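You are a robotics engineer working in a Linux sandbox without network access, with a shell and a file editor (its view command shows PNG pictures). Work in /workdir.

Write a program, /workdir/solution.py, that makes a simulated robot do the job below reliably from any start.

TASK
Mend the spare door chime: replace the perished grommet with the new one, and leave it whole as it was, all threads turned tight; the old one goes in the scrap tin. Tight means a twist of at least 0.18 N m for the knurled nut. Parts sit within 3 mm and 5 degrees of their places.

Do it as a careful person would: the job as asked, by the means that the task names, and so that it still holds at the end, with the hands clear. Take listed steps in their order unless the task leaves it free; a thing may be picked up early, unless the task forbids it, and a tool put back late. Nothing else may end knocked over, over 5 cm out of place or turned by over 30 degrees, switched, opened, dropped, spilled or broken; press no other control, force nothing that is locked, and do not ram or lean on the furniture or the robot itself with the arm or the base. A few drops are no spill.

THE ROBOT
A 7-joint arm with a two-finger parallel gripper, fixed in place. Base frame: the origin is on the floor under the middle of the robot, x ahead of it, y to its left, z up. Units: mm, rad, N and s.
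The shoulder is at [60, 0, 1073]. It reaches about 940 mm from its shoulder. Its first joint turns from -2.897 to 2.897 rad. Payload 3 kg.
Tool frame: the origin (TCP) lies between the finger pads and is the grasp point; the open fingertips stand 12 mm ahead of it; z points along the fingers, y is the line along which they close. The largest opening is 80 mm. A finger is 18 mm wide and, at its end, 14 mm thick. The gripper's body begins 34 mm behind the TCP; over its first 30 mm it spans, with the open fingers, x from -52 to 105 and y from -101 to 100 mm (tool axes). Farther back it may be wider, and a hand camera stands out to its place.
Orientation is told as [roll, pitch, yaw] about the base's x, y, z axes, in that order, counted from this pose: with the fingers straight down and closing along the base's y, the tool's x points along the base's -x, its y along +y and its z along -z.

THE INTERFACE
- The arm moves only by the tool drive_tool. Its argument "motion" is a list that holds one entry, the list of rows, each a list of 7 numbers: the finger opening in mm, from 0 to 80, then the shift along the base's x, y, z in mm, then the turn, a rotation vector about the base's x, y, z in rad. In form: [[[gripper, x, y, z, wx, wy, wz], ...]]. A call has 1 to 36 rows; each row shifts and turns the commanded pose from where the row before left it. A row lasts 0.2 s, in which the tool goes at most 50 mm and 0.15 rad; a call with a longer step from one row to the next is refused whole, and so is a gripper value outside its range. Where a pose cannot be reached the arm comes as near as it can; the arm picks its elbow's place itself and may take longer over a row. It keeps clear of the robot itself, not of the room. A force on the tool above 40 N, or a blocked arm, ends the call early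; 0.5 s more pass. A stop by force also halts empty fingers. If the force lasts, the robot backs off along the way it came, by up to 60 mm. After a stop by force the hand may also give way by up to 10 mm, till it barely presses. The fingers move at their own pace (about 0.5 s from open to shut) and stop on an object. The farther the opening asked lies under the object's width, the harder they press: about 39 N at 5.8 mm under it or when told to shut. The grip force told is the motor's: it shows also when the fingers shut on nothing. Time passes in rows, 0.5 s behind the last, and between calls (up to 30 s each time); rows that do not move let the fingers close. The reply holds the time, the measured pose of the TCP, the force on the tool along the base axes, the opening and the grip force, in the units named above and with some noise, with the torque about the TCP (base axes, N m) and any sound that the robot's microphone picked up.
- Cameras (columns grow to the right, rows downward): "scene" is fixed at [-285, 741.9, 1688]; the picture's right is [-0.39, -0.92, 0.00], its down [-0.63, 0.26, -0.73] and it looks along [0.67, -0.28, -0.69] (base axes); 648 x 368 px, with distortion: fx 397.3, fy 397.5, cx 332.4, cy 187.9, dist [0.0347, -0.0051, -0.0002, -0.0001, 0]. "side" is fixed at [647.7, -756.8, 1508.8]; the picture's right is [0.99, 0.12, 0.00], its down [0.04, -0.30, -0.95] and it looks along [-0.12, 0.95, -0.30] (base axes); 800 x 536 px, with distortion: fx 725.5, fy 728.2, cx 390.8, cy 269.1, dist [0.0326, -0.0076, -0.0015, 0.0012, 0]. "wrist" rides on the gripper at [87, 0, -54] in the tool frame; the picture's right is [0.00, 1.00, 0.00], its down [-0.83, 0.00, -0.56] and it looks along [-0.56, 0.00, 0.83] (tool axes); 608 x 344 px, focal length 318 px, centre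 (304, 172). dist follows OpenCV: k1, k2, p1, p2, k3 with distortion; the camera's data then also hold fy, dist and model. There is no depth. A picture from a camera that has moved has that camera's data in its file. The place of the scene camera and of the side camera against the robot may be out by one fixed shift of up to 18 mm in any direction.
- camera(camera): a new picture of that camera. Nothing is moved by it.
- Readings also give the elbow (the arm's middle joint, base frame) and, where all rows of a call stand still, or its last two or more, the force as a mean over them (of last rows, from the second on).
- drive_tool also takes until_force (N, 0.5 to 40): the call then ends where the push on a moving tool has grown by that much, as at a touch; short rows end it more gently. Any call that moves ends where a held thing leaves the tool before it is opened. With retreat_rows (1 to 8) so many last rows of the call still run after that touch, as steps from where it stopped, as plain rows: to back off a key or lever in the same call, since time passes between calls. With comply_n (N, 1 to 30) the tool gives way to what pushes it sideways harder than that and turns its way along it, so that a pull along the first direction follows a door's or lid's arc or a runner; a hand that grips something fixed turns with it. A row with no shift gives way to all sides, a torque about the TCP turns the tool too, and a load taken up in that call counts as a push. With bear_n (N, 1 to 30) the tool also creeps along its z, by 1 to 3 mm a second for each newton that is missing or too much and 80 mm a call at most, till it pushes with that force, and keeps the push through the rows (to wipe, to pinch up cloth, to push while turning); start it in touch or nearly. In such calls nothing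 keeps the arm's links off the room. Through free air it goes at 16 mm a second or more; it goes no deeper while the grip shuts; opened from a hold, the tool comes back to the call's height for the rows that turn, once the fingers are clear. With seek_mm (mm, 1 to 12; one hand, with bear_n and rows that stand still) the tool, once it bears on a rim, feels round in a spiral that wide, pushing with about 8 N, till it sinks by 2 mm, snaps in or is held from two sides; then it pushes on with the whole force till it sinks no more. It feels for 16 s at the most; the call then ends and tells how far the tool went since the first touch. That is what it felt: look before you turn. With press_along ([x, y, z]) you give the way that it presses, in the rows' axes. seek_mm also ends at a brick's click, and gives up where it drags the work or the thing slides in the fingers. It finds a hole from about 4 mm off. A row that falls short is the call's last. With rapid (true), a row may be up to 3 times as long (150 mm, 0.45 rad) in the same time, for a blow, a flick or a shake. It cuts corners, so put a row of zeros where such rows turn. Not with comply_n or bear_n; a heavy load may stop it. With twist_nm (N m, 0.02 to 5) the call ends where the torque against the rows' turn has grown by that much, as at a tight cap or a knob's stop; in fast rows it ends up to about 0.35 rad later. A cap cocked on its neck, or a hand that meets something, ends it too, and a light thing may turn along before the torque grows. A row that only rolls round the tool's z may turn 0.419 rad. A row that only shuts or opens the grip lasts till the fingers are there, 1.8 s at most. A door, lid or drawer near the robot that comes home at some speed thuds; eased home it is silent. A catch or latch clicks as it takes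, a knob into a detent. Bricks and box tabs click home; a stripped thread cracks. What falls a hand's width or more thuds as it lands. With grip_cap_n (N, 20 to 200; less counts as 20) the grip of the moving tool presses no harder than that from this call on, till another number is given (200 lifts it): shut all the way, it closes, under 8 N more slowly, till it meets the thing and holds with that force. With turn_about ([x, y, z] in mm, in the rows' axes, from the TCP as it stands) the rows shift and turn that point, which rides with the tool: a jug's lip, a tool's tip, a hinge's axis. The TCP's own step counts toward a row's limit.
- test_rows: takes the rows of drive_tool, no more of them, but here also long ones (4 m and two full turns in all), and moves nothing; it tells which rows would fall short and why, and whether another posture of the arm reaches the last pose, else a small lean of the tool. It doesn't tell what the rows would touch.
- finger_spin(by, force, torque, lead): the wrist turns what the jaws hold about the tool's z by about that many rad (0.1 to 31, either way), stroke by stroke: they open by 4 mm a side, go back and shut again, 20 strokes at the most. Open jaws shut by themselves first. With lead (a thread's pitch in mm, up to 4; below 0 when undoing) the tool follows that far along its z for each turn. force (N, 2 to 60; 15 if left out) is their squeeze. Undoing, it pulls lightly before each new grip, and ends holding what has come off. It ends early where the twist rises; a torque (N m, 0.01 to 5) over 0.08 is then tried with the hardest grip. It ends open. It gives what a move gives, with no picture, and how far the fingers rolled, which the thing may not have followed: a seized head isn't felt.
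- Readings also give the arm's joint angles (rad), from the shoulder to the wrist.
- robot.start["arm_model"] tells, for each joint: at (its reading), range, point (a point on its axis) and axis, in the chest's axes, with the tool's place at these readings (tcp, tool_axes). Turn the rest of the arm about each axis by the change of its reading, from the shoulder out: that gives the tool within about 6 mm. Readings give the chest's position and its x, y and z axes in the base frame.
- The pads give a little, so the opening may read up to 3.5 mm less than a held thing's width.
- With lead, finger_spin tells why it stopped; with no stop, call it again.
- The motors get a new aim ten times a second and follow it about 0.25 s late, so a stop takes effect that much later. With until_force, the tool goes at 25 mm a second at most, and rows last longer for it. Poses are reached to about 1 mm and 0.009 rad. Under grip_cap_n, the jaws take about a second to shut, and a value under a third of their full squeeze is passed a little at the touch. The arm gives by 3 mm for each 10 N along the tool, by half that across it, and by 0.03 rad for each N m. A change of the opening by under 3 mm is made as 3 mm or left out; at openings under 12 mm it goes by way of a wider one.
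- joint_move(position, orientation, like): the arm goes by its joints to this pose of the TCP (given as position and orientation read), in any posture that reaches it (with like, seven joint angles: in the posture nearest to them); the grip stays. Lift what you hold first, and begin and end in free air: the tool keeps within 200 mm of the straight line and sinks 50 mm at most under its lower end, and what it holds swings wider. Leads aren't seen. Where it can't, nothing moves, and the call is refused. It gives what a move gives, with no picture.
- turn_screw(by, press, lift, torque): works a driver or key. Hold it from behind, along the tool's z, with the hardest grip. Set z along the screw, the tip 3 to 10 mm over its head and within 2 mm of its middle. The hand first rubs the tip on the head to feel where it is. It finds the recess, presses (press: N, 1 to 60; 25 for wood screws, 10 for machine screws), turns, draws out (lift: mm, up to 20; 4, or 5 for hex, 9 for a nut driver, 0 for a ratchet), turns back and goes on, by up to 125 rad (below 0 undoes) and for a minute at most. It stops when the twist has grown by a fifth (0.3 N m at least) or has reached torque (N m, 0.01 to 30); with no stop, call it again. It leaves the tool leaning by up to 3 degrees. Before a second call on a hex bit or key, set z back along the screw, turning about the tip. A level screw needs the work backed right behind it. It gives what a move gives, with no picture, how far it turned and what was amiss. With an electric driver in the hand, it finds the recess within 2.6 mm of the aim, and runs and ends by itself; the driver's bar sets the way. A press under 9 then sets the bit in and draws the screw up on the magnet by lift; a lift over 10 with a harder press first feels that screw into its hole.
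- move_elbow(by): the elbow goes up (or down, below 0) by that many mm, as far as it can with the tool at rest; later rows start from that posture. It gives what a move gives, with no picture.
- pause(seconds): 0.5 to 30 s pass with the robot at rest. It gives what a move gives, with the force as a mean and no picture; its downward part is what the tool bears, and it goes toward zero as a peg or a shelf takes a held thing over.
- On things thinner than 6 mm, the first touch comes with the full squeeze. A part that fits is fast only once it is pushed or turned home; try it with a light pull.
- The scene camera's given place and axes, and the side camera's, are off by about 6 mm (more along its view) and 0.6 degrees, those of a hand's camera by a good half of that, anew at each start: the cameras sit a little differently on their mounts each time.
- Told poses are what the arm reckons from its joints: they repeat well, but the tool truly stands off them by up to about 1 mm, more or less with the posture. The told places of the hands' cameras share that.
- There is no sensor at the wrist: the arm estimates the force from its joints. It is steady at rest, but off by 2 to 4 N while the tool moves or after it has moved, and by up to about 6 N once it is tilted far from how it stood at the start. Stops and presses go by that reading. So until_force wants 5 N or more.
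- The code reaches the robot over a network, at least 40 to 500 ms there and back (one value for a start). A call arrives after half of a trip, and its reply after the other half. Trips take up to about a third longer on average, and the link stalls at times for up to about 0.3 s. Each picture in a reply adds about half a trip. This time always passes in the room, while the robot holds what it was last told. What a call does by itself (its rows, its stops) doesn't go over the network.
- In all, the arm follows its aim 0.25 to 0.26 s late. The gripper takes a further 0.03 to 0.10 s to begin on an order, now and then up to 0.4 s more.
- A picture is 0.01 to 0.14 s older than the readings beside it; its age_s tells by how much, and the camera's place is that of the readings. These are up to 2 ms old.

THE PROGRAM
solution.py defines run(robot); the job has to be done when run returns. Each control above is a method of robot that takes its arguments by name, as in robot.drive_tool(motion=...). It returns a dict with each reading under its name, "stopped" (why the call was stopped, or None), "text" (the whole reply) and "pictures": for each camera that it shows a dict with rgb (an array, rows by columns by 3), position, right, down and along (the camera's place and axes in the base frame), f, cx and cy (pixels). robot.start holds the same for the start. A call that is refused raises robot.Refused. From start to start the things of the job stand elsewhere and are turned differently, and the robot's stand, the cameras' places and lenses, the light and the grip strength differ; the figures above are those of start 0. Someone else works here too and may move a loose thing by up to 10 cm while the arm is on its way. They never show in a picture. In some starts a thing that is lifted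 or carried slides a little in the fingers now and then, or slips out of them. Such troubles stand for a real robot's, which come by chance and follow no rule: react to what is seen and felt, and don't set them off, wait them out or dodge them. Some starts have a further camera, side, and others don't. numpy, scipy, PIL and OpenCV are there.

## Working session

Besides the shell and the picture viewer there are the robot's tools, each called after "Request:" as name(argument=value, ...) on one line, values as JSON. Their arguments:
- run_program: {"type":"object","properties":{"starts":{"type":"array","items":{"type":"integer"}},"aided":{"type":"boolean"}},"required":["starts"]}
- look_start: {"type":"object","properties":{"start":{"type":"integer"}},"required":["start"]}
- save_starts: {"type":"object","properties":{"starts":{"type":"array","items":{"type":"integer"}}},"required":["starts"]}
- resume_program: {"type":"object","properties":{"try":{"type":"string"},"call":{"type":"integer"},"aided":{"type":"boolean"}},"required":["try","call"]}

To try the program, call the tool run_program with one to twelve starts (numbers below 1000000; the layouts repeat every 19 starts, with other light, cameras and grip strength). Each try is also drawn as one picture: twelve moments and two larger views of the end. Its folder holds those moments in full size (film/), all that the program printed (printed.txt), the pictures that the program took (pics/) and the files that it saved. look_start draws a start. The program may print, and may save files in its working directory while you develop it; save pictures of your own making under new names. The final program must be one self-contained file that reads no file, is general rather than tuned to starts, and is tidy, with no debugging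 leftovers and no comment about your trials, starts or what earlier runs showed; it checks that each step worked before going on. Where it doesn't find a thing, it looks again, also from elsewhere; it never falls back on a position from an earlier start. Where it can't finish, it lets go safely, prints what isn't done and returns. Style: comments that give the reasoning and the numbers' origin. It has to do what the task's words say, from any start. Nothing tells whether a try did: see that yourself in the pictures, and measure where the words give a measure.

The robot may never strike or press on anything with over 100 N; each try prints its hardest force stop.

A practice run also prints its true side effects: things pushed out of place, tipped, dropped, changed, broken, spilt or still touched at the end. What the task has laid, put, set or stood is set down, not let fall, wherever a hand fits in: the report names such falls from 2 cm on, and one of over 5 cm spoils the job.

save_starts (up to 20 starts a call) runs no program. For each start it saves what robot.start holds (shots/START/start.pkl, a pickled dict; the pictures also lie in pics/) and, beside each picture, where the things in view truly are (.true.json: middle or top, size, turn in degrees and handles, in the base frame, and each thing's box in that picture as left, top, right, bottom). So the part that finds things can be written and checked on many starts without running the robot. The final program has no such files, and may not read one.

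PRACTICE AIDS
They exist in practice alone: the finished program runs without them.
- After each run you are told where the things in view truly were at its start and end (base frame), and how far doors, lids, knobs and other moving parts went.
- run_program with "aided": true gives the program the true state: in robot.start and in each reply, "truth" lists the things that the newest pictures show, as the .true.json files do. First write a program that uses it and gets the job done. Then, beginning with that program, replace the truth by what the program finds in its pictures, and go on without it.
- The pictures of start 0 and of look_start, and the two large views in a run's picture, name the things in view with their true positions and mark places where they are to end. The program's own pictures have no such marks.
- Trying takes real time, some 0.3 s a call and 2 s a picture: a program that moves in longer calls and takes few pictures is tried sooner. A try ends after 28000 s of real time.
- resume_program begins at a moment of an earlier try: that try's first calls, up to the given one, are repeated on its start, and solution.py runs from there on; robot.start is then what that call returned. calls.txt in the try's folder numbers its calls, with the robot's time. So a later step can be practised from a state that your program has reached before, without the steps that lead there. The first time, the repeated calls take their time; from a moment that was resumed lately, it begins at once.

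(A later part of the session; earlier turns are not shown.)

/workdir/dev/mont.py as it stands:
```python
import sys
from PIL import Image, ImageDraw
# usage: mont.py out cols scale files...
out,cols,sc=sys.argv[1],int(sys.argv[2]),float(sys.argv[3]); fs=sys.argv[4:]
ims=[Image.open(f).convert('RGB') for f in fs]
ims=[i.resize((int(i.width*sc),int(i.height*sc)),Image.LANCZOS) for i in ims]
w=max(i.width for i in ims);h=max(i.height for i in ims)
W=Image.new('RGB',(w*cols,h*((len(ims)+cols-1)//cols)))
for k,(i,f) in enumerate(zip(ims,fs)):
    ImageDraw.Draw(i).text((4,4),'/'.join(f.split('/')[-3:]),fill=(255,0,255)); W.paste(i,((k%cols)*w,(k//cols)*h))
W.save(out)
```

Request:
resume_program(try="007_start0", call=149, aided=true)

```text
start 0: the program ran to its end; ended at 711 s after 126 calls; force stops 0; side effects: none; picture: runs/008_start0/film.png
truly, at the start (base frame, mm): new grommet middle [338.0, 516.0, 917.0], turned 113.0 degrees; chime cover middle [441.0, 582.0, 945.0], turned -45.0 degrees; knurled nut middle [441.0, 582.0, 984.0], turned -45.0 degrees; chime scrap top [189.0, 696.0, 904.0], turned -24.0 degrees; scrap tin middle [189.0, 696.0, 914.0], turned -24.0 degrees
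truly, at the end (base frame, mm): new grommet middle [338.0, 516.0, 917.0], turned 113.0 degrees; grommet middle [444.0, 520.0, 928.0], turned -45.0 degrees; grommet middle [497.0, 585.0, 928.0], turned -45.0 degrees; long tone bar middle [410.0, 553.0, 936.0], turned -45.0 degrees; short tone bar middle [470.0, 612.0, 936.0], turned -45.0 degrees; chime cover middle [442.0, 582.0, 945.0], turned 135.0 degrees; keeper cap middle [378.0, 585.0, 946.0], turned -45.0 degrees; keeper cap middle [443.0, 520.0, 946.0], turned -45.0 degrees; keeper cap middle [443.0, 639.0, 946.0], turned -45.0 degrees; keeper cap middle [497.0, 585.0, 946.0], turned -45.0 degrees; knurled nut middle [441.0, 582.0, 983.0], turned 132.0 degrees; perished grommet middle [378.0, 585.0, 928.0], turned -49.0 degrees; chime scrap top [189.0, 696.0, 904.0], turned -24.0 degrees; torch middle [515.0, 798.0, 922.0], turned -155.0 degrees; tape measure middle [663.0, 734.0, 933.0], turned 165.0 degrees; scrap tin middle [189.0, 696.0, 914.0], turned -24.0 degrees
truly, parts that move: workbench left top drawer slides from 0 (shut) to 370 (open) mm: 0 at the start, 0 to 0 on the way, 0 at the end; battery tester spring contact slides from 0 (shut) to 6 (open) mm: -0 at the start, -0 to -0 on the way, -0 at the end; workbench right drawer slides from 0 (shut) to 370 (open) mm: 0 at the start, 0 to 0 on the way, 0 at the end; battery tester button slides from 0 (shut) to 2 (open) mm: -0 at the start, -0 to -0 on the way, -0 at the end
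-0.0014  0.0063]
   TRUE knurled nut [441.0, 582.0, 989.0] 141.0 0
spin t 536.3 p [439.5, 582.5, 992.4] o [0.0, 0.005, 0.761] F [0.2, 1.1, -1.7] T [-0.18, 0.19, -0.05] w 39.4 ff 0.1 stop  []
clock: 536.3
position: [439.5, 582.5, 992.4]
orientation: [0.0, 0.005, 0.761]
ft_force: [0.2, 1.1, -1.7]
mean force: [0.22, 1.14, -1.67]
wrist_torque: [-0.18, 0.19, -0.05]
width: 39.4
finger_force: 0.1
joint angles: [0.709, 0.552, 0.356, 1.525, -0.204, 1.107, 0.349]
elbow: [217.0, 173.1, 1301.0]
chest position: [0.0, 0.0, 1073.1]
chest axes: [[1.0, 0.0, 0.0], [0.0, 1.0, 0.0], [0.0, 0.0, 1.0]]
fingers rolled: 12.601
strokes: 6
   TRUE knurled nut [441.0, 582.0, 987.0] 141.0 0
spin t 586.6 p [439.7, 582.5, 988.8] o [0.009, 0.009, 0.712] F [0.1, 0.9, 0.4] T [-0.24, -0.15, -0.13] w 40.3 ff 0.0 stop  []
clock: 586.6
position: [439.7, 582.5, 988.8]
orientation: [0.009, 0.009, 0.712]
ft_force: [0.1, 0.9, 0.4]
mean force: [0.02, 0.83, 0.35]
wrist_torque: [-0.24, -0.15, -0.13]
width: 40.3
finger_force: 0.0
joint angles: [0.737, 0.552, 0.316, 1.527, -0.173, 1.098, 0.379]
elbow: [215.0, 175.0, 1301.0]
chest position: [0.0, 0.0, 1073.1]
chest axes: [[1.0, 0.0, 0.0], [0.0, 1.0, 0.0], [0.0, 0.0, 1.0]]
fingers rolled: 12.601
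strokes: 6
   TRUE knurled nut [441.0, 582.0, 985.0] 141.0 0
spin t 643.8 p [438.6, 581.5, 988.8] o [0.012, 0.024, 0.679] F [-0.5, -0.2, -0.7] T [0.02, -0.08, -0.04] w 60.2 ff 0.1 stop  []
clock: 643.8
position: [438.6, 581.5, 988.8]
orientation: [0.012, 0.024, 0.679]
ft_force: [-0.5, -0.2, -0.7]
mean force: [-0.61, 0.04, -1.16]
wrist_torque: [0.02, -0.08, -0.04]
width: 60.2
finger_force: 0.1
joint angles: [0.749, 0.552, 0.3, 1.52, -0.152, 1.112, 0.398]
elbow: [213.8, 176.0, 1301.1]
chest position: [0.0, 0.0, 1073.1]
chest axes: [[1.0, 0.0, 0.0], [0.0, 1.0, 0.0], [0.0, 0.0, 1.0]]
fingers rolled: 12.601
strokes: 5
   TRUE knurled nut [441.0, 582.0, 983.0] 144.0 0
spin t 710.0 p [439.5, 582.4, 988.8] o [0.012, 0.026, 0.653] F [-0.4, 0.2, -1.8] T [-0.14, -0.13, -0.06] w 59.5 ff 0.1 stop  []
clock: 710.0
position: [439.5, 582.4, 988.8]
orientation: [0.012, 0.026, 0.653]
ft_force: [-0.4, 0.2, -1.8]
mean force: [-0.4, 0.26, -1.82]
wrist_torque: [-0.14, -0.13, -0.06]
width: 59.5
finger_force: 0.1
joint angles: [0.754, 0.557, 0.295, 1.511, -0.148, 1.117, 0.422]
elbow: [214.0, 178.1, 1299.1]
chest position: [0.0, 0.0, 1073.1]
chest axes: [[1.0, 0.0, 0.0], [0.0, 1.0, 0.0], [0.0, 0.0, 1.0]]
fingers rolled: 12.601
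strokes: 5
   TRUE knurled nut [441.0, 582.0, 983.0] 132.0 0
```

```bash
cd /workdir/runs/008_start0; cut -c1-420 printed.txt | head -2; cut -c1-200 printed.txt | sed -e 's/ o \[[^]]*\]//' -e 's/stopped in row.*as much a/FORCE/' | grep -v "^    err" | sed -n 3,135p; python3 ../../dev/mont.py /tmp/a.png 3 1.05 f*.png g*.png 2>&1 | tail -1; ls
```

```text
{'stopped': None, 'text': 'would fall short: row 1, 2 (row 1: the arm is stretched; short by 292.0 mm and 0.0 rad; no clear posture reaches the last pose from here)', 'would fall short': 'row 1, 2 (row 1: the arm is stretched; short by 292.0 mm and 0.0 rad; no clear posture reaches the last pose from here)', 'truth': [{'name': 'new grommet', 'centre': [338.0, 516.0, 917.0], 'size': [26.0, 26.0, 11.0], 'yaw': 113.0, '
{'stopped': None, 'text': 'every row is in reach', 'every row is in reach': '', 'truth': [{'name': 'new grommet', 'centre': [338.0, 516.0, 917.0], 'size': [26.0, 26.0, 11.0], 'yaw': 113.0, 'tilt': 0, 'foot_top_z': [912.0, 923.0]}, {'name': 'grommet', 'centre': [444.0, 520.0, 928.0], 'size': [26.0, 26.0, 11.0], 'yaw': -45.0, 'tilt': 0, 'foot_top_z': [922.0, 933.0]}, {'name': 'grommet', 'centre': [443.0, 639.0, 928.0],
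go t 356.8 p [186.7, 695.9, 999.6] F [0.0, 1.1, -1.4] T [-0.06, 0.08, -0.1] w 35.8 ff 0.0 stop  []
go t 358.5 p [188.2, 697.2, 917.9] F [-0.1, 1.1, 0.1] T [-0.24, 0.09, 0.02] w 35.8 ff 0.1 stop  []
grip t 359.8 p [188.2, 697.1, 917.9] F [-0.2, 0.9, -0.4] T [-0.2, 0.11, 0.02] w 21.8 ff 39.3 stop  []
go t 360.9 p [186.2, 696.0, 979.4] F [-0.7, 0.5, -1.1] T [-0.06, -0.02, -0.12] w 21.8 ff 39.2 stop  []
go t 362.8 p [376.5, 585.3, 979.9] F [-0.3, 1.6, -0.7] T [-0.24, -0.06, -0.13] w 21.8 ff 39.4 stop  []
go t 363.9 p [376.9, 585.6, 970.5] F [-0.2, 0.9, 0.2] T [-0.15, -0.06, -0.02] w 21.8 ff 39.1 stop  []
settle t 364.8 p [376.9, 585.6, 969.1] F [-0.4, 0.4, 0.1] T [-0.07, -0.12, 0.02] w 21.8 ff 39.2 stop  []
      off [-0.47  0.51 -0.9 ]
settle t 365.6 p [378.1, 585.1, 968.1] F [-0.6, 1.3, -0.2] T [-0.36, -0.07, -0.03] w 21.8 ff 39.3 stop  []
      off [ 0.73  0.01 -1.9 ]
settle t 366.5 p [377.0, 585.4, 967.0] F [0.0, 1.6, -0.6] T [-0.3, 0.05, 0.15] w 21.8 ff 39.0 stop  []
      off [-0.37  0.31 -3.  ]
settle t 367.4 p [377.9, 584.0, 966.0] F [-0.3, 2.4, -0.6] T [-0.26, -0.1, 0.18] w 21.8 ff 39.3 stop  []
      off [ 0.53 -1.09 -4.  ]
go t 369.5 p [378.0, 584.9, 960.8] F [-0.1, 0.7, -0.1] T [-0.14, -0.08, 0.02] w 21.8 ff 38.6 stop FORCE []
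grip t 370.4 p [378.0, 584.8, 960.7] F [-0.2, 0.4, -0.6] T [-0.14, -0.07, 0.03] w 33.9 ff 0.1 stop  []
go t 371.3 p [377.6, 584.0, 1000.5] F [0.0, 0.8, -2.8] T [-0.18, -0.04, -0.07] w 33.9 ff 0.1 stop  []
   TRUE perished grommet [378.0, 584.0, 949.0] -44.0 21
go t 374.9 p [330.1, 483.0, 1000.0] F [-0.3, 0.8, -1.9] T [-0.08, -0.08, -0.02] w 29.8 ff 0.1 stop  []
go t 376.2 p [332.0, 483.5, 949.9] F [-0.5, 0.0, -1.8] T [-0.08, -0.19, 0.11] w 29.8 ff 0.1 stop  []
go t 377.5 p [331.6, 483.5, 936.3] F [-0.3, 0.8, -0.4] T [-0.11, -0.07, 0.13] w 29.8 ff 0.0 stop  []
grip t 378.8 p [331.7, 483.4, 936.4] F [-0.4, 0.7, -1.2] T [-0.13, 0.0, 0.01] w 19.2 ff 39.4 stop  []
go t 379.9 p [332.1, 483.2, 975.7] F [0.2, 1.5, -1.4] T [-0.3, 0.17, -0.01] w 19.2 ff 39.0 stop  []
   TRUE long tone bar [314.0, 502.0, 968.0] -45.0 1
go t 381.7 p [427.9, 534.1, 976.6] F [-0.5, 0.1, -2.3] T [-0.05, -0.14, -0.02] w 19.2 ff 38.8 stop  []
go t 382.9 p [428.2, 534.2, 968.1] F [0.3, 1.3, -0.7] T [-0.18, -0.06, 0.03] w 19.2 ff 38.9 stop  []
settle t 383.8 p [427.7, 534.9, 967.3] F [-0.5, 1.3, -1.2] T [-0.1, -0.05, 0.06] w 19.2 ff 39.2 stop  []
      off [ 0.01 -0.1  -0.7 ]
   TRUE long tone bar [410.0, 553.0, 959.0] -45.0 1
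go t 387.9 p [428.0, 534.5, 944.9] F [-0.6, -0.5, -0.5] T [-0.12, -0.2, 0.02] w 19.2 ff 39.1 stop stopped in row 14: the force on the tool changed by as much  []
grip t 389.3 p [427.4, 535.0, 945.2] F [-0.2, 0.2, -0.3] T [-0.05, -0.07, 0.03] w 27.2 ff 0.0 stop  []
go t 390.4 p [427.3, 534.2, 1000.7] F [0.1, 0.5, -3.0] T [-0.25, 0.08, -0.14] w 27.2 ff 0.1 stop  []
   TRUE long tone bar [410.0, 553.0, 936.0] -45.0 0
go t 393.9 p [369.1, 456.1, 984.5] F [0.7, 0.7, -1.3] T [-0.19, 0.12, 0.03] w 30.1 ff 0.0 stop  []
go t 395.0 p [369.0, 456.0, 935.2] F [-0.8, 0.0, -0.7] T [-0.16, -0.05, 0.21] w 30.1 ff 0.0 stop  []
go t 396.5 p [368.9, 455.7, 924.7] F [0.0, 0.5, 0.2] T [-0.18, 0.0, 0.04] w 30.1 ff 0.0 stop  []
grip t 397.8 p [368.9, 455.7, 924.6] F [0.0, 0.5, 0.4] T [-0.18, -0.01, 0.04] w 16.0 ff 38.4 stop  []
go t 398.9 p [369.0, 455.6, 974.7] F [-1.3, 1.1, -1.2] T [-0.21, -0.04, -0.19] w 16.6 ff 38.0 stop  []
go t 400.4 p [377.2, 584.7, 978.5] F [0.4, -1.0, -1.5] T [0.05, 0.03, -0.07] w 16.0 ff 39.3 stop  []
go t 401.4 p [377.5, 585.0, 969.8] F [-0.2, 0.7, 1.4] T [-0.2, 0.07, 0.14] w 16.0 ff 39.4 stop  []
go t 404.8 p [376.7, 585.3, 953.5] F [-0.4, 0.6, 1.1] T [-0.11, 0.09, -0.07] w 16.0 ff 38.8 stop stopped in row 12: the force on the tool changed by as much  []
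   TRUE keeper cap [378.0, 585.0, 948.0] -45.0 0
   TRUE keeper cap [420.0, 405.0, 920.0] -45.0 4
   TRUE keeper cap [443.0, 639.0, 946.0] -45.0 0
   TRUE keeper cap [497.0, 585.0, 946.0] -45.0 0
go t 406.5 p [376.8, 585.4, 953.5] F [-0.5, 0.0, 4.3] T [-0.12, 0.08, -0.08] w 16.0 ff 39.1 stop  []
go t 407.6 p [376.6, 585.0, 953.4] F [-0.4, 1.1, 6.0] T [-0.09, 0.04, -0.09] w 16.0 ff 39.2 stop  []
go t 408.7 p [376.8, 585.4, 953.4] F [-1.3, -1.1, 9.5] T [-0.12, 0.05, -0.08] w 16.0 ff 39.5 stop  []
go t 409.8 p [376.9, 585.3, 953.3] F [-0.6, 0.4, 10.9] T [-0.1, 0.05, -0.08] w 16.0 ff 39.4 stop  []
go t 410.9 p [376.9, 585.4, 953.3] F [-1.0, -0.4, 14.4] T [-0.12, 0.06, -0.09] w 16.0 ff 39.4 stop  []
go t 412.0 p [377.0, 585.4, 953.2] F [-1.2, -0.9, 16.2] T [-0.13, 0.05, -0.09] w 16.0 ff 38.3 stop  []
go t 413.1 p [376.9, 584.9, 952.4] F [-2.7, -3.2, 18.5] T [-0.18, 0.12, 0.07] w 16.0 ff 38.8 stop  ['heard: snap']
   TRUE keeper cap [378.0, 585.0, 946.0] -45.0 0
   TRUE keeper cap [420.0, 405.0, 920.0] -45.0 4
   TRUE keeper cap [443.0, 639.0, 946.0] -45.0 0
   TRUE keeper cap [497.0, 585.0, 946.0] -45.0 0
go t 414.2 p [376.9, 585.0, 952.4] F [-0.5, 0.9, 0.8] T [-0.13, 0.09, 0.12] w 16.0 ff 38.7 stop  []
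go t 415.1 p [377.0, 584.9, 952.4] F [0.1, 1.6, -4.1] T [-0.13, 0.02, 0.11] w 16.0 ff 38.6 stop  []
go t 416.0 p [377.0, 584.9, 952.4] F [-1.0, 0.0, -0.6] T [-0.12, 0.01, 0.1] w 16.0 ff 38.9 stop  []
grip t 417.1 p [376.9, 585.0, 952.5] F [-0.6, 1.0, 0.2] T [-0.16, 0.06, 0.09] w 30.1 ff 0.2 stop  []
go t 418.2 p [377.7, 584.3, 999.3] F [1.0, 0.4, -2.7] T [-0.33, 0.07, -0.14] w 30.1 ff 0.1 stop  []
   TRUE keeper cap [378.0, 585.0, 946.0] -45.0 0
   TRUE keeper cap [420.0, 405.0, 920.0] -45.0 4
   TRUE keeper cap [443.0, 639.0, 946.0] -45.0 0
   TRUE keeper cap [497.0, 585.0, 946.0] -45.0 0
go t 420.2 p [419.4, 404.7, 985.3] F [-0.1, 2.4, -1.3] T [-0.27, 0.1, -0.06] w 30.1 ff 0.1 stop  []
go t 421.3 p [419.5, 406.0, 935.9] F [-0.4, -0.1, -0.1] T [-0.05, -0.02, -0.08] w 30.1 ff 0.2 stop  []
go t 422.8 p [419.6, 406.0, 925.5] F [0.1, 0.6, -0.1] T [-0.06, 0.08, 0.1] w 30.1 ff 0.0 stop  []
grip t 424.1 p [419.5, 406.0, 925.4] F [0.2, 0.7, -0.1] T [-0.06, 0.08, 0.11] w 16.0 ff 39.2 stop  []
go t 425.9 p [419.3, 405.5, 974.7] F [-0.1, -0.1, -1.7] T [-0.1, 0.0, -0.17] w 16.0 ff 39.0 stop  []
go t 427.2 p [442.7, 520.4, 976.5] F [-0.6, 0.0, -1.1] T [-0.01, -0.25, -0.09] w 16.0 ff 39.4 stop  []
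go t 428.3 p [442.8, 520.4, 967.7] F [0.3, 0.7, -0.2] T [-0.17, 0.05, 0.03] w 16.0 ff 38.9 stop  []
settle t 429.2 p [442.7, 520.2, 966.8] F [-0.2, 0.9, -0.2] T [-0.19, 0.05, 0.03] w 16.0 ff 38.5 stop  []
      off [ 0.13  0.02 -3.2 ]
go t 432.4 p [442.6, 520.7, 953.7] F [-0.5, 1.7, -0.1] T [-0.19, -0.1, -0.03] w 16.0 ff 39.2 stop stopped in row 10: the force on the tool changed by as much  []
   TRUE keeper cap [378.0, 585.0, 946.0] -45.0 0
   TRUE keeper cap [443.0, 520.0, 948.0] -45.0 3
   TRUE keeper cap [443.0, 639.0, 946.0] -45.0 0
   TRUE keeper cap [497.0, 585.0, 946.0] -45.0 0
go t 434.0 p [442.8, 520.6, 953.6] F [0.1, 2.9, 1.6] T [-0.14, -0.2, -0.08] w 16.0 ff 38.5 stop  []
go t 435.1 p [442.8, 520.5, 953.5] F [-0.1, 2.4, 3.3] T [-0.12, -0.17, -0.07] w 16.0 ff 39.0 stop  []
go t 436.2 p [442.8, 520.6, 953.2] F [-0.8, 1.5, 7.0] T [-0.14, -0.15, -0.14] w 16.0 ff 39.1 stop  []
go t 437.3 p [443.0, 521.0, 953.3] F [-1.2, 1.0, 8.8] T [-0.15, -0.16, -0.14] w 16.0 ff 39.8 stop  []
go t 438.4 p [442.9, 521.2, 952.3] F [-1.9, -0.2, 10.9] T [-0.1, 0.02, -0.02] w 16.0 ff 38.5 stop  ['heard: snap']
go t 439.5 p [442.9, 521.2, 952.3] F [-2.5, -1.1, 14.6] T [-0.13, 0.01, -0.04] w 16.0 ff 38.5 stop  []
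go t 440.6 p [442.9, 521.2, 952.4] F [-2.9, -1.9, 16.4] T [-0.13, 0.0, -0.05] w 16.0 ff 39.3 stop  []
   TRUE keeper cap [378.0, 585.0, 946.0] -45.0 0
   TRUE keeper cap [444.0, 520.0, 946.0] -45.0 3
   TRUE keeper cap [443.0, 639.0, 946.0] -45.0 0
   TRUE keeper cap [497.0, 585.0, 946.0] -45.0 0
go t 441.8 p [442.9, 521.2, 952.4] F [0.6, 3.2, -0.2] T [-0.02, -0.02, -0.01] w 16.0 ff 39.1 stop  []
go t 442.7 p [442.9, 521.2, 952.4] F [1.2, 4.4, -3.9] T [-0.02, -0.07, 0.0] w 16.0 ff 39.7 stop  []
go t 443.6 p [442.9, 521.2, 952.5] F [0.8, 3.9, -2.0] T [-0.01, -0.01, -0.02] w 16.0 ff 38.5 stop  []
grip t 444.7 p [442.4, 520.1, 951.6] F [-0.3, 1.5, -1.4] T [-0.17, -0.1, 0.04] w 30.1 ff 0.0 stop  []
go t 445.8 p [442.1, 520.2, 998.9] F [0.0, 1.5, -1.8] T [-0.24, -0.02, -0.09] w 30.1 ff 0.1 stop  []
   TRUE keeper cap [378.0, 585.0, 946.0] -45.0 0
   TRUE keeper cap [443.0, 520.0, 946.0] -45.0 0
   TRUE keeper cap [443.0, 639.0, 946.0] -45.0 0
   TRUE keeper cap [497.0, 585.0, 946.0] -45.0 0
go t 447.7 p [607.4, 458.4, 1019.4] F [-0.5, 0.1, -1.5] T [-0.1, -0.1, -0.15] w 60.2 ff 0.0 stop  []
go t 449.0 p [607.1, 458.1, 959.8] F [-0.4, -0.5, -0.4] T [0.06, -0.11, -0.01] w 60.2 ff 0.1 stop  []
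grip t 450.3 p [607.4, 457.8, 959.5] F [-0.3, -0.5, -0.3] T [0.27, -0.04, 0.08] w 40.0 ff 38.3 stop  []
go t 452.0 p [606.7, 458.3, 1058.6] F [0.3, 0.0, -1.9] T [-0.1, 0.11, -0.07] w 40.0 ff 38.8 stop  []
go t 455.4 p [439.3, 582.5, 1059.4] F [0.6, 1.0, -2.6] T [-0.09, -0.01, -0.03] w 40.0 ff 39.2 stop  []
   TRUE chime cover [441.0, 581.0, 1029.0] 135.0 0
go t 457.6 p [439.4, 583.0, 1009.0] F [-0.3, 0.9, -3.2] T [-0.11, -0.17, -0.05] w 40.0 ff 39.1 stop  []
settle t 458.5 p [439.6, 582.9, 1008.2] F [-0.2, 0.7, -3.1] T [-0.15, -0.13, -0.07] w 40.0 ff 39.0 stop  []
      off [ 0.   0.5 -1.8]
settle t 459.4 p [440.2, 581.6, 1006.9] F [-0.5, 1.9, -3.0] T [-0.39, -0.04, -0.07] w 40.0 ff 39.3 stop  []
      off [ 0.6 -0.8 -3.1]
settle t 460.3 p [439.5, 583.0, 1006.3] F [-0.1, 0.9, -2.8] T [-0.2, 0.01, 0.07] w 40.0 ff 38.9 stop  []
      off [-0.1  0.6 -3.7]
settle t 461.2 p [439.3, 581.7, 1004.9] F [0.5, 1.6, -2.5] T [-0.19, 0.08, 0.05] w 40.0 ff 38.9 stop  []
      off [-0.3 -0.7 -5.1]
go t 464.5 p [439.2, 582.7, 974.5] F [-0.9, 0.7, -0.3] T [0.04, -0.09, 0.08] w 40.0 ff 39.5 stop stopped in row 13: the force on the tool changed by as much  []
grip t 465.9 p [438.9, 581.9, 974.6] F [0.1, 0.9, -1.5] T [-0.26, 0.13, -0.04] w 59.8 ff 0.1 stop  []
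go t 467.0 p [439.4, 582.4, 1040.5] F [-0.2, 0.4, -2.1] T [-0.21, -0.05, -0.14] w 59.8 ff 0.0 stop  []
   TRUE chime cover [441.0, 581.0, 945.0] 135.0 0
go t 470.6 p [387.5, 372.2, 1040.7] F [0.2, 1.5, -1.5] T [-0.06, 0.14, -0.09] w 40.0 ff 0.0 stop  []
go t 471.9 p [387.6, 373.0, 929.7] F [-0.6, 0.4, 0.6] T [0.02, -0.04, 0.03] w 40.0 ff 0.1 stop  []
go t 473.4 p [387.5, 372.5, 914.4] F [0.0, 0.3, 1.1] T [-0.14, 0.08, 0.08] w 40.0 ff 0.1 stop  []
grip t 474.6 p [387.5, 372.3, 914.2] F [0.1, 0.2, 1.2] T [-0.13, 0.08, 0.09] w 25.3 ff 39.0 stop  []
go t 475.9 p [386.5, 372.4, 1019.6] F [-0.2, 0.5, -2.6] T [-0.15, 0.05, -0.09] w 25.3 ff 38.3 stop  []
go t 478.6 p [438.8, 581.5, 1020.9] F [0.5, -0.1, -2.3] T [-0.08, -0.02, -0.18] w 25.3 ff 39.3 stop  []
go t 480.3 p [438.9, 581.9, 1006.6] F [0.2, 0.7, 0.2] T [-0.17, 0.15, 0.04] w 25.3 ff 39.4 stop  []
settle t 481.2 p [438.8, 581.8, 1005.8] F [0.4, 0.5, -0.1] T [-0.19, 0.01, 0.06] w 25.3 ff 38.8 stop  []
      off [-0.8 -0.6 -0.2]
settle t 482.9 p [440.1, 582.4, 1003.5] F [-0.8, 0.1, 0.3] T [-0.02, -0.14, 0.01] w 25.3 ff 39.2 stop  []
      off [ 0.5  0.  -2.5]
settle t 483.7 p [440.1, 582.4, 1003.6] F [-0.9, 0.2, 0.3] T [-0.02, -0.15, 0.01] w 25.3 ff 38.9 stop  []
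      off [ 0.5  0.  -2.4]
settle t 484.6 p [439.2, 582.5, 1002.5] F [-0.1, 0.4, -0.4] T [-0.07, -0.09, 0.04] w 25.3 ff 39.1 stop  []
      off [-0.4  0.1 -3.5]
calls.txt
f1.pkl
f1.png
f2.pkl
f2.png
f3.pkl
f3.png
f4.pkl
f4.png
f5-46.pkl
f5-46.png
f546.pkl
f546.png
f6-46.pkl
f6-46.png
f646.pkl
f646.png
film
film.png
g1.pkl
g1.png
g2.pkl
g2.png
g3.pkl
g3.png
g4.pkl
g4.png
g5.pkl
g5.png
pics
printed.txt
solution.py
```

```bash
cd /workdir; ls; ls dev runs shots | head -100; cat dev/lib0.py; cat dev/e6.py
```

```text
dev
pics
runs
shots
solution.py
start0
dev:
cal0.pkl
calib.py
calib2.py
e1.py
e2.py
e3.py
e4.py
e5.py
e6.py
lib0.py
mont.py
ortho.py

runs:
002_start0
003_start0
004_start0
005_start0
006_start0
007_start0
008_start0

shots:
0
1
10
11
12
13
14
15
16
17
18
2
3
4
5
6
7
8
9
import numpy as np, cv2, pickle, json
from scipy.spatial.transform import Rotation as Rot
R0=np.diag([-1.,1,-1])
def Rz(a): return Rot.from_euler('z',a).as_matrix()
def down(yaw,tilt=0.):
    return Rz(yaw)@Rot.from_euler('y',tilt).as_matrix()@R0
class Arm:
    def __init__(s,robot):
        s.r=robot; s.n=0; s.take(robot.start); s.g=s.last['width']; s.truth={}
        s.note(robot.start); s.sync()
    def note(s,rep):
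        for t in rep.get('truth',[]) or []: s.truth[t['name']]=t
    def take(s,rep):
        s.last=rep
        if 'position' in rep:
            s.p=np.array(rep['position'],float); s.R=Rot.from_euler('xyz',rep['orientation']).as_matrix()@R0
        return rep
    def show(s,tag,full=False):
        r=s.last
        print(tag,'t',r.get('clock'),'p',r.get('position'),'o',r.get('orientation'),'F',r.get('ft_force'),'T',r.get('wrist_torque'),'w',r.get('width'),'ff',r.get('finger_force'),'stop',(r.get('stopped') or '')[:60], [l for l in r['text'].split('\n') if 'sound' in l or 'heard' in l or 'click' in l or 'thud' in l])
        if full: print(r['text'])
    def rows(s,rows,tag='',full=False,**k):
        s.take(s.r.drive_tool(motion=[[list(map(float,r)) for r in rows]],**k)); s.note(s.last); s.show(tag,full); return s.last
    def yaw(s):
        y=np.arctan2(-s.R[0,1],s.R[1,1]); g=np.arctan2(s.p[1],s.p[0]-60)-s.last['joint angles'][6]
        return y+2*np.pi*np.round((g-y)/2/np.pi)
    def sync(s): s.cp=s.p.copy(); s.cR=s.R.copy()
    def go(s,p,yaw=None,tilt=0.,g=None,step=40,astep=.13,tag='go',still=0,**k):
        if g is not None: s.g=g
        p=np.array(p,float); d=p-s.cp
        if yaw is None: dy=0; w=np.zeros(3); R=s.cR
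        else:
            R=down(yaw,tilt); dy=yaw-s.yaw(); w=Rot.from_matrix(Rz(-dy)@R@s.cR.T).as_rotvec()
        n=int(max(1,np.ceil(np.linalg.norm(d)/step),np.ceil(np.hypot(np.linalg.norm(w),dy)/astep)))
        Rs=[Rot.from_euler('z',dy*i/n)*Rot.from_rotvec(w*i/n) for i in range(n+1)]
        rows=[[s.g,*(d/n),*(Rs[i+1]*Rs[i].inv()).as_rotvec()] for i in range(n)]+[[s.g,0,0,0,0,0,0]]*still
        p0=s.cp
        while rows:
            s.rows(rows[:36],tag,**k); rows=rows[36:]
            if s.last['stopped']: break
        s.cp=p; s.cR=R
        if s.last['stopped']:
            e=d/np.linalg.norm(d); s.cp=p0+e*((s.p-p0)@e)
        print('    err',np.round(s.p-s.cp,2), np.round(Rot.from_matrix(s.R@R.T).as_rotvec(),4))
        if not s.last['stopped'] and np.linalg.norm(s.p-p)>10: print(s.last['text']); raise SystemExit
        return s.last
    def grip(s,g,n=1,**k):
        s.g=g; return s.rows([[g,0,0,0,0,0,0]]*n,'grip',**k)
    def snap(s,name,cam='wrist'):
        rep=s.r.camera(camera=cam); s.note(rep)
        pic=dict(rep['pictures'][cam]); pic['tcp']=s.p; pic['R']=s.R; pic['truth']=rep.get('truth'); pic['width']=s.last.get('width')
        pickle.dump(pic,open(f'{name}.pkl','wb'))
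        cv2.imwrite(f'{name}.png',pic['rgb'][:,:,::-1])
        return pic
def run(robot):
    A=Arm(robot); A.g=30
    C=np.array([439.6,582.4,0.]); a=np.radians(-44.87)
    u=np.array([np.cos(a),np.sin(a),0]); v=np.array([-np.sin(a),np.cos(a),0]); Z=np.array([0,0,1.])
    P=lambda x,y,z: C+u*x+v*y+Z*z
    yaw=a+np.pi/2
    def tr(*names):
        for t in A.r.camera(camera='wrist')['truth']:
            if t['name'] in names: print('   TRUE',t['name'],t['centre'],t['yaw'],t['tilt'])
    def settle(p,n=4,tol=.3):
        for i in range(n):
            e=p-A.p; e[2]=0
            if np.linalg.norm(e)<tol: break
            c=A.cp.copy(); A.go(c+e*.8-Z*1.0,tag='settle'); A.cp=A.cp-e*.8; print('      off',(A.p-p).round(2))
    r=robot.test_rows(motion=[[[30,300,300,0,0,0,0],[30,0,0,0,0,0,0.1]]]); print(r)
    r=robot.test_rows(motion=[[[30,10,10,0,0,0,0],[30,0,0,0,0,0,0.1]]]); print(r)
    # old grommet back out of the tin (as a stand-in) 
    A.go(P(-259,-98,1000),yaw+.37,g=36); A.go([188.2,696.5,917.7],step=20); A.grip(0,2); A.go(P(-259,-98,980))
    A.go(P(-46,-42,980),yaw); A.go(P(-46,-42,970),step=5); settle(P(-46,-42,970)); A.snap('f1')
    A.go(P(-46,-42,930),step=2,until_force=6); A.grip(34); A.go(P(-46,-42,1000)); tr('perished grommet')
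    # bar
    A.go(P(-8,-147,1000),a+np.pi,g=30); A.go([331.7,484.3,950]); A.go([331.7,484.3,936],step=5); A.grip(0,2); A.go(A.cp+Z*40); A.snap('f2'); tr('long tone bar')
    A.go(P(25,-42,976)); A.go(P(25,-42,968),step=4); settle(P(25,-42,968)); A.snap('f3'); tr('long tone bar')
    A.go(P(25,-42,938),step=2,until_force=6); A.snap('f4'); A.grip(27); A.go(P(25,-42,1000)); tr('long tone bar')
    for x,src in ((-46,[369.2,456.0,925.0]),(46,[419.9,405.9,926.7])):
        src=np.array(src)
        A.go(src+Z*60,yaw,g=30); A.go(src+Z*10);A.go(src,step=3); A.grip(0,2); A.go(src+Z*50)
        A.go(P(x,-42,978)); A.go(P(x,-42,970),step=4); settle(P(x,-42,970)); A.snap(f'f5{x}')
        A.go(P(x,-42,945),step=2,until_force=6); A.snap(f'f6{x}'); tr('keeper cap')
        for k in range(7):
            A.go(A.cp-Z*1.5,step=1)
        tr('keeper cap'); A.go(P(x,-42,953)); A.go(P(x,-42,955)); A.go(P(x,-42,953)); A.grip(30); A.go(P(x,-42,1000)); tr('keeper cap')
    A.go([607.4,458.0,1020],yaw,g=60); A.go([607.4,458.0,960.5],step=20); A.grip(0,2); A.go([607.4,458.0,1060],step=20)
    A.go(P(0,0,1060),a+np.pi,step=25); A.snap('g1'); tr('chime cover')
    A.go(P(0,0,1010),step=10); settle(P(0,0,1010)); A.go(P(0,0,968),step=3,until_force=7); A.snap('g2'); A.grip(60); A.go(P(0,0,1040)); tr('chime cover')
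    A.go([388.1,373.3,1040],yaw,g=40); A.go([388.1,373.3,930]); A.go([388.1,373.3,914],step=4); A.grip(0,2); A.go([388.1,373.3,1020]); A.go(P(0,0,1020)); A.snap('g3')
    A.go(P(0,0,1006),step=4); settle(P(0,0,1006)); A.go(P(0,0,985),step=2,until_force=6); A.snap('g4'); tr('knurled nut')
    for i in range(4):
        A.take(robot.finger_spin(by=12.6,force=20,lead=1.0,torque=0.3)); A.show('spin',True); tr('knurled nut')
        if A.last['stopped']: break
    A.snap('g5')
```

```bash
cd /workdir; cat dev/ortho.py; cat dev/calib.py; cat dev/calib2.py; cat dev/mont.py
```

```text
import numpy as np, cv2, pickle
def proj(pic,P):
    d=P-np.array(pic['position']); z=d@np.array(pic['along']); x=d@np.array(pic['right'])/z; y=d@np.array(pic['down'])/z
    if 'dist' in pic:
        k1,k2,p1,p2,k3=pic['dist']; r=x*x+y*y; s=1+k1*r+k2*r*r+k3*r**3
        x,y=x*s+2*p1*x*y+p2*(r+2*x*x),y*s+p1*(r+2*y*y)+2*p2*x*y
    return np.stack([pic['cx']+pic['f']*x,pic['cy']+pic.get('fy',pic['f'])*y],-1),z
def ortho(pic,C,a,z,u0,u1,v0,v1,s,grid=0,off=0.0):
    U,V=np.meshgrid(np.arange(u0,u1,1/s),np.arange(v1,v0,-1/s))
    P=np.stack([C[0]+U*np.cos(a)-V*np.sin(a),C[1]+U*np.sin(a)+V*np.cos(a),U*0+z],-1)
    q,d=proj(pic,P); q=(q+off).astype(np.float32); q[d<0]=-10
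    im=cv2.remap(pic['rgb'],q[...,0],q[...,1],cv2.INTER_CUBIC)
    if grid: im=gridd(im,u0,u1,v0,v1,s,grid)
    return im
def gridd(im,u0,u1,v0,v1,s,grid):
    o=im.copy()
    for x in np.arange(np.ceil(u0/grid)*grid,u1,grid):
        cv2.line(o,(int(round((x-u0)*s)),0),(int(round((x-u0)*s)),im.shape[0]),(0,255,255),1); cv2.putText(im,'%d'%x,(int((x-u0)*s)+2,12),0,0.4,(255,0,255),1);cv2.putText(o,'%d'%x,(int((x-u0)*s)+2,12),0,0.4,(255,0,255),1)
    for y in np.arange(np.ceil(v0/grid)*grid,v1,grid):
        cv2.line(o,(0,int(round((v1-y)*s))),(im.shape[1],int(round((v1-y)*s))),(0,255,255),1); cv2.putText(im,'%d'%y,(2,int((v1-y)*s)-2),0,0.4,(255,0,255),1);cv2.putText(o,'%d'%y,(2,int((v1-y)*s)-2),0,0.4,(255,0,255),1)
    return cv2.addWeighted(im,.7,o,.3,0)
def ld(f): return pickle.load(open(f,'rb'))
from ortho import *
from scipy.spatial.transform import Rotation as Rot
from scipy.optimize import least_squares
from scipy import ndimage as ndi
import sys
def rect(u0,u1,v0,v1,z,pol,n=(24,4)):
    # returns points, outward normals, polarity(+1: brighter outside)
    P=[];N=[]
    for t in np.linspace(.06,.94,n[0]):
        P+=[(u0+(u1-u0)*t,v0,z),(u0+(u1-u0)*t,v1,z)];N+=[(0,-1,0),(0,1,0)]
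    for t in (np.linspace(.25,.75,n[1]) if n[1]>1 else [.5]):
        P+=[(u0,v0+(v1-v0)*t,z),(u1,v0+(v1-v0)*t,z)];N+=[(-1,0,0),(1,0,0)]
    return np.array(P,float),np.array(N,float),np.full(len(P),pol)
D0=dict(sl=70,s0=32,sp=9,sw=1.5,sz=62,lu=112,lv0=-96,lv1=-80,ku=22,kv0=-50,kv1=-34,kz=22,fu=95,fv=71,fz=15,f=1.0,k1=0.)
def model(d,kind):
    L=[rect(-d['lu'],d['lu'],d['lv0'],d['lv1'],12,-1,(24,4))]
    if kind=='closed':
        for s in (-1,1):
            for i in range(3):
                c=s*(d['s0']+i*d['sp']); L.append(rect(-d['sl'],d['sl'],c-d['sw'],c+d['sw'],d['sz'],1,(12,1)))
    else:
        L.append(rect(-d['fu'],d['fu'],-d['fv'],d['fv'],d['fz'],-1,(16,16)))
        if kind=='bare': L.append(rect(-d['ku'],d['ku'],d['kv0'],d['kv1'],d['kz'],1,(8,4)))
    return [np.concatenate(x) for x in zip(*L)]
def cam(pic,x,d):
    M=np.array([pic['right'],pic['down'],pic['along']]).T
    U,_,Vt=np.linalg.svd(M); M=U@Vt
    return np.array(pic['position'])+M@x[3:6], M@Rot.from_rotvec(x[:3]).as_matrix()
def pr(pic,x,d,P):
    c,M=cam(pic,x,d); a=x[9]
    W=P@Rot.from_euler('z',a).as_matrix().T+x[6:9]
    q=(W-c)@M; n=q[:,:2]/q[:,2:]; n=n*(1+d['k1']*(n**2).sum(1,keepdims=True))
    return n*pic['f']*d['f']+[pic['cx']-.5,pic['cy']-.5]
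def measure(pic,x,d,kind,rad):
    P,N,pol=model(d,kind); q=pr(pic,x,d,P); T=np.cross(N,[0,0,1.])
    t=pr(pic,x,d,P+T*.5)-q; t/=np.linalg.norm(t,axis=1,keepdims=True); n=np.c_[t[:,1],-t[:,0]]
    n*=np.sign(((pr(pic,x,d,P+N*.5)-q)*n).sum(1))[:,None]
    g=pic['rgb'][...,2].astype(np.float32)
    s=np.arange(-rad-2,rad+2.01,.25)
    prof=sum(ndi.map_coordinates(g,(q[:,None]+s[None,:,None]*n[:,None]+k*t[:,None])[...,::-1].transpose(2,0,1),order=1,mode='nearest') for k in (-1,0,1))/3
    G=ndi.gaussian_filter1d(prof,2.5,axis=1,order=1)*4*pol[:,None]
    Gs=G*np.exp(-.5*(s/rad)**2); Gs[:,:8]=-1;Gs[:,-8:]=-1
    i=Gs.argmax(1); r=np.arange(len(i))
    for _ in range(3): i=np.clip(i+np.sign(G[r,np.clip(i+1,0,len(s)-1)]-G[r,i]).clip(0,1).astype(int)-np.sign(G[r,i-1]-G[r,i]).clip(0,1).astype(int),1,len(s)-2)
    a,b,c=G[r,i-1],G[r,i],G[r,i+1]; o=s[i]+.25*np.clip(.5*(a-c)/(a-2*b+c-1e-9),-1,1)
    ok=(b>8)&(q[:,0]>4)&(q[:,0]<603)&(q[:,1]>4)&(q[:,1]<339)
    ok&=~((q[:,1]>255)&(abs(q[:,0]-300)>pic['width']*1.3))
    return ok,q+o[:,None]*n,n
if __name__=='__main__':
    V=[('002_start0/v%d'%i,'closed') for i in (1,2,3,4,5,6,7)]+[('003_start0/'+n,'closed') for n in ('m1','m2','m3','n0','n1','n2')]
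    V+=[('005_start0/b%d'%i,'open') for i in (1,2,3,4,5)]+[('006_start0/'+n,'open') for n in ('d1','d2','d3')]+[('007_start0/'+n,'bare') for n in ('e4','e5','e6','e10','e11')]
    V=[(ld(f'../runs/{n}.pkl'),k,n) for n,k in V]
    x=np.array([0,0,0,0,0,0,440.6,582,900,-np.pi/4]); d=dict(D0); 
    for rad,free in ((10,[]),(6,[]),(6,list(D0)[:-2]),(4,list(D0)[:-2]),(2,list(D0)[:-2]),(2,list(D0)[:-2]),(2,list(D0))):
        M=[measure(p,x,d,k,rad) for p,k,_ in V]
        def res(y,split=False):
            dd=dict(d); dd.update(zip(free,y[10:])); mods={k:model(dd,k)[0] for k in ('closed','open','bare')}
            R=[(((pr(p,y,dd,mods[k])-q)*n).sum(1))[ok] for (p,k,_),(ok,q,n) in zip(V,M)]
            return R if split else np.concatenate(R)
        r=least_squares(res,np.r_[x,[d[k] for k in free]],loss='cauchy',f_scale=rad/4,x_scale='jac')
        x=r.x[:10]; d.update(zip(free,r.x[10:]))
        print(rad,np.round(x[:3],4),np.round(x[3:9],2),np.degrees(x[9]).round(3),'mad',np.median(abs(r.fun)).round(3),len(r.fun)); print({k:round(float(v),3) for k,v in d.items()})
    for (p,k,n),R in zip(V,res(r.x,True)): print(n,len(R),np.median(abs(R)).round(2),end=' | ')
    pickle.dump((x,d),open('cal0.pkl','wb'))
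from calib import *
def irls(res,x,steps,scale,it=4):
    x=x.copy()
    for _ in range(it):
        r=res(x); J=np.array([(res(x+np.eye(len(x))[i]*steps[i])-r)/steps[i] for i in range(len(x))]).T
        w=np.sqrt(1/(1+(r/scale)**2)); x-=np.linalg.lstsq(J*w[:,None],r*w,rcond=None)[0]
    return x
V=[('002_start0/v%d'%i,'closed') for i in (1,2,3,4,5,6,7)]+[('003_start0/'+n,'closed') for n in ('m1','m2','m3','n0','n1','n2')]
V+=[('005_start0/b%d'%i,'open') for i in (1,2,3,4,5)]+[('006_start0/'+n,'open') for n in ('c0a','c0b','c0c','c1a','c1b','c1c','d1','d2','d3')]+[('007_start0/'+n,'bare') for n in ('e4','e5','e6','e7','e10','e11')]
V=[(ld(f'../runs/{n}.pkl'),k,n) for n,k in V]
x,d=ld('cal0.pkl'); d['k1']=0; d['f']=1
free=list(D0)[:-2]
for rad in (3,2,2):
    M=[measure(p,x,d,k,rad) for p,k,_ in V]
    def res(y,split=False):
        dd=dict(d); dd.update(zip(free,y[10:])); mods={k:model(dd,k)[0] for k in ('closed','open','bare')}
        R=[(((pr(p,y,dd,mods[k])-q)*n).sum(1))[ok] for (p,k,_),(ok,q,n) in zip(V,M)]
        return R if split else np.concatenate(R)
    y=irls(res,np.r_[x,[d[k] for k in free]],np.full(40,1e-4),.6); x=y[:10]; d.update(zip(free,y[10:]))
print(np.round(x[:3],4),np.round(x[3:9],2),np.degrees(x[9]).round(3));print({k:round(float(v),2) for k,v in d.items()})
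pickle.dump((x,d),open('cal0.pkl','wb'))
for (p,k,nm),(ok,q,n) in zip(V,M):
    P=model(d,k)[0]
    def res(t):
        y=x.copy(); y[6:9]+=t[:3]; return (((pr(p,y,d,P)-q)*n).sum(1))[ok]
    t=irls(res,np.zeros(3),[1e-3]*3,.5,6); print(nm,p['age_s'],t.round(2),np.median(abs(res(t*0))).round(2),np.median(abs(res(t))).round(2), 'cam in tool',(p['R'].T@(p['position']-p['tcp'])).round(2))
import sys
from PIL import Image, ImageDraw
# usage: mont.py out cols scale files...
out,cols,sc=sys.argv[1],int(sys.argv[2]),float(sys.argv[3]); fs=sys.argv[4:]
ims=[Image.open(f).convert('RGB') for f in fs]
ims=[i.resize((int(i.width*sc),int(i.height*sc)),Image.LANCZOS) for i in ims]
w=max(i.width for i in ims);h=max(i.height for i in ims)
W=Image.new('RGB',(w*cols,h*((len(ims)+cols-1)//cols)))
for k,(i,f) in enumerate(zip(ims,fs)):
    ImageDraw.Draw(i).text((4,4),'/'.join(f.split('/')[-3:]),fill=(255,0,255)); W.paste(i,((k%cols)*w,(k//cols)*h))
W.save(out)
```

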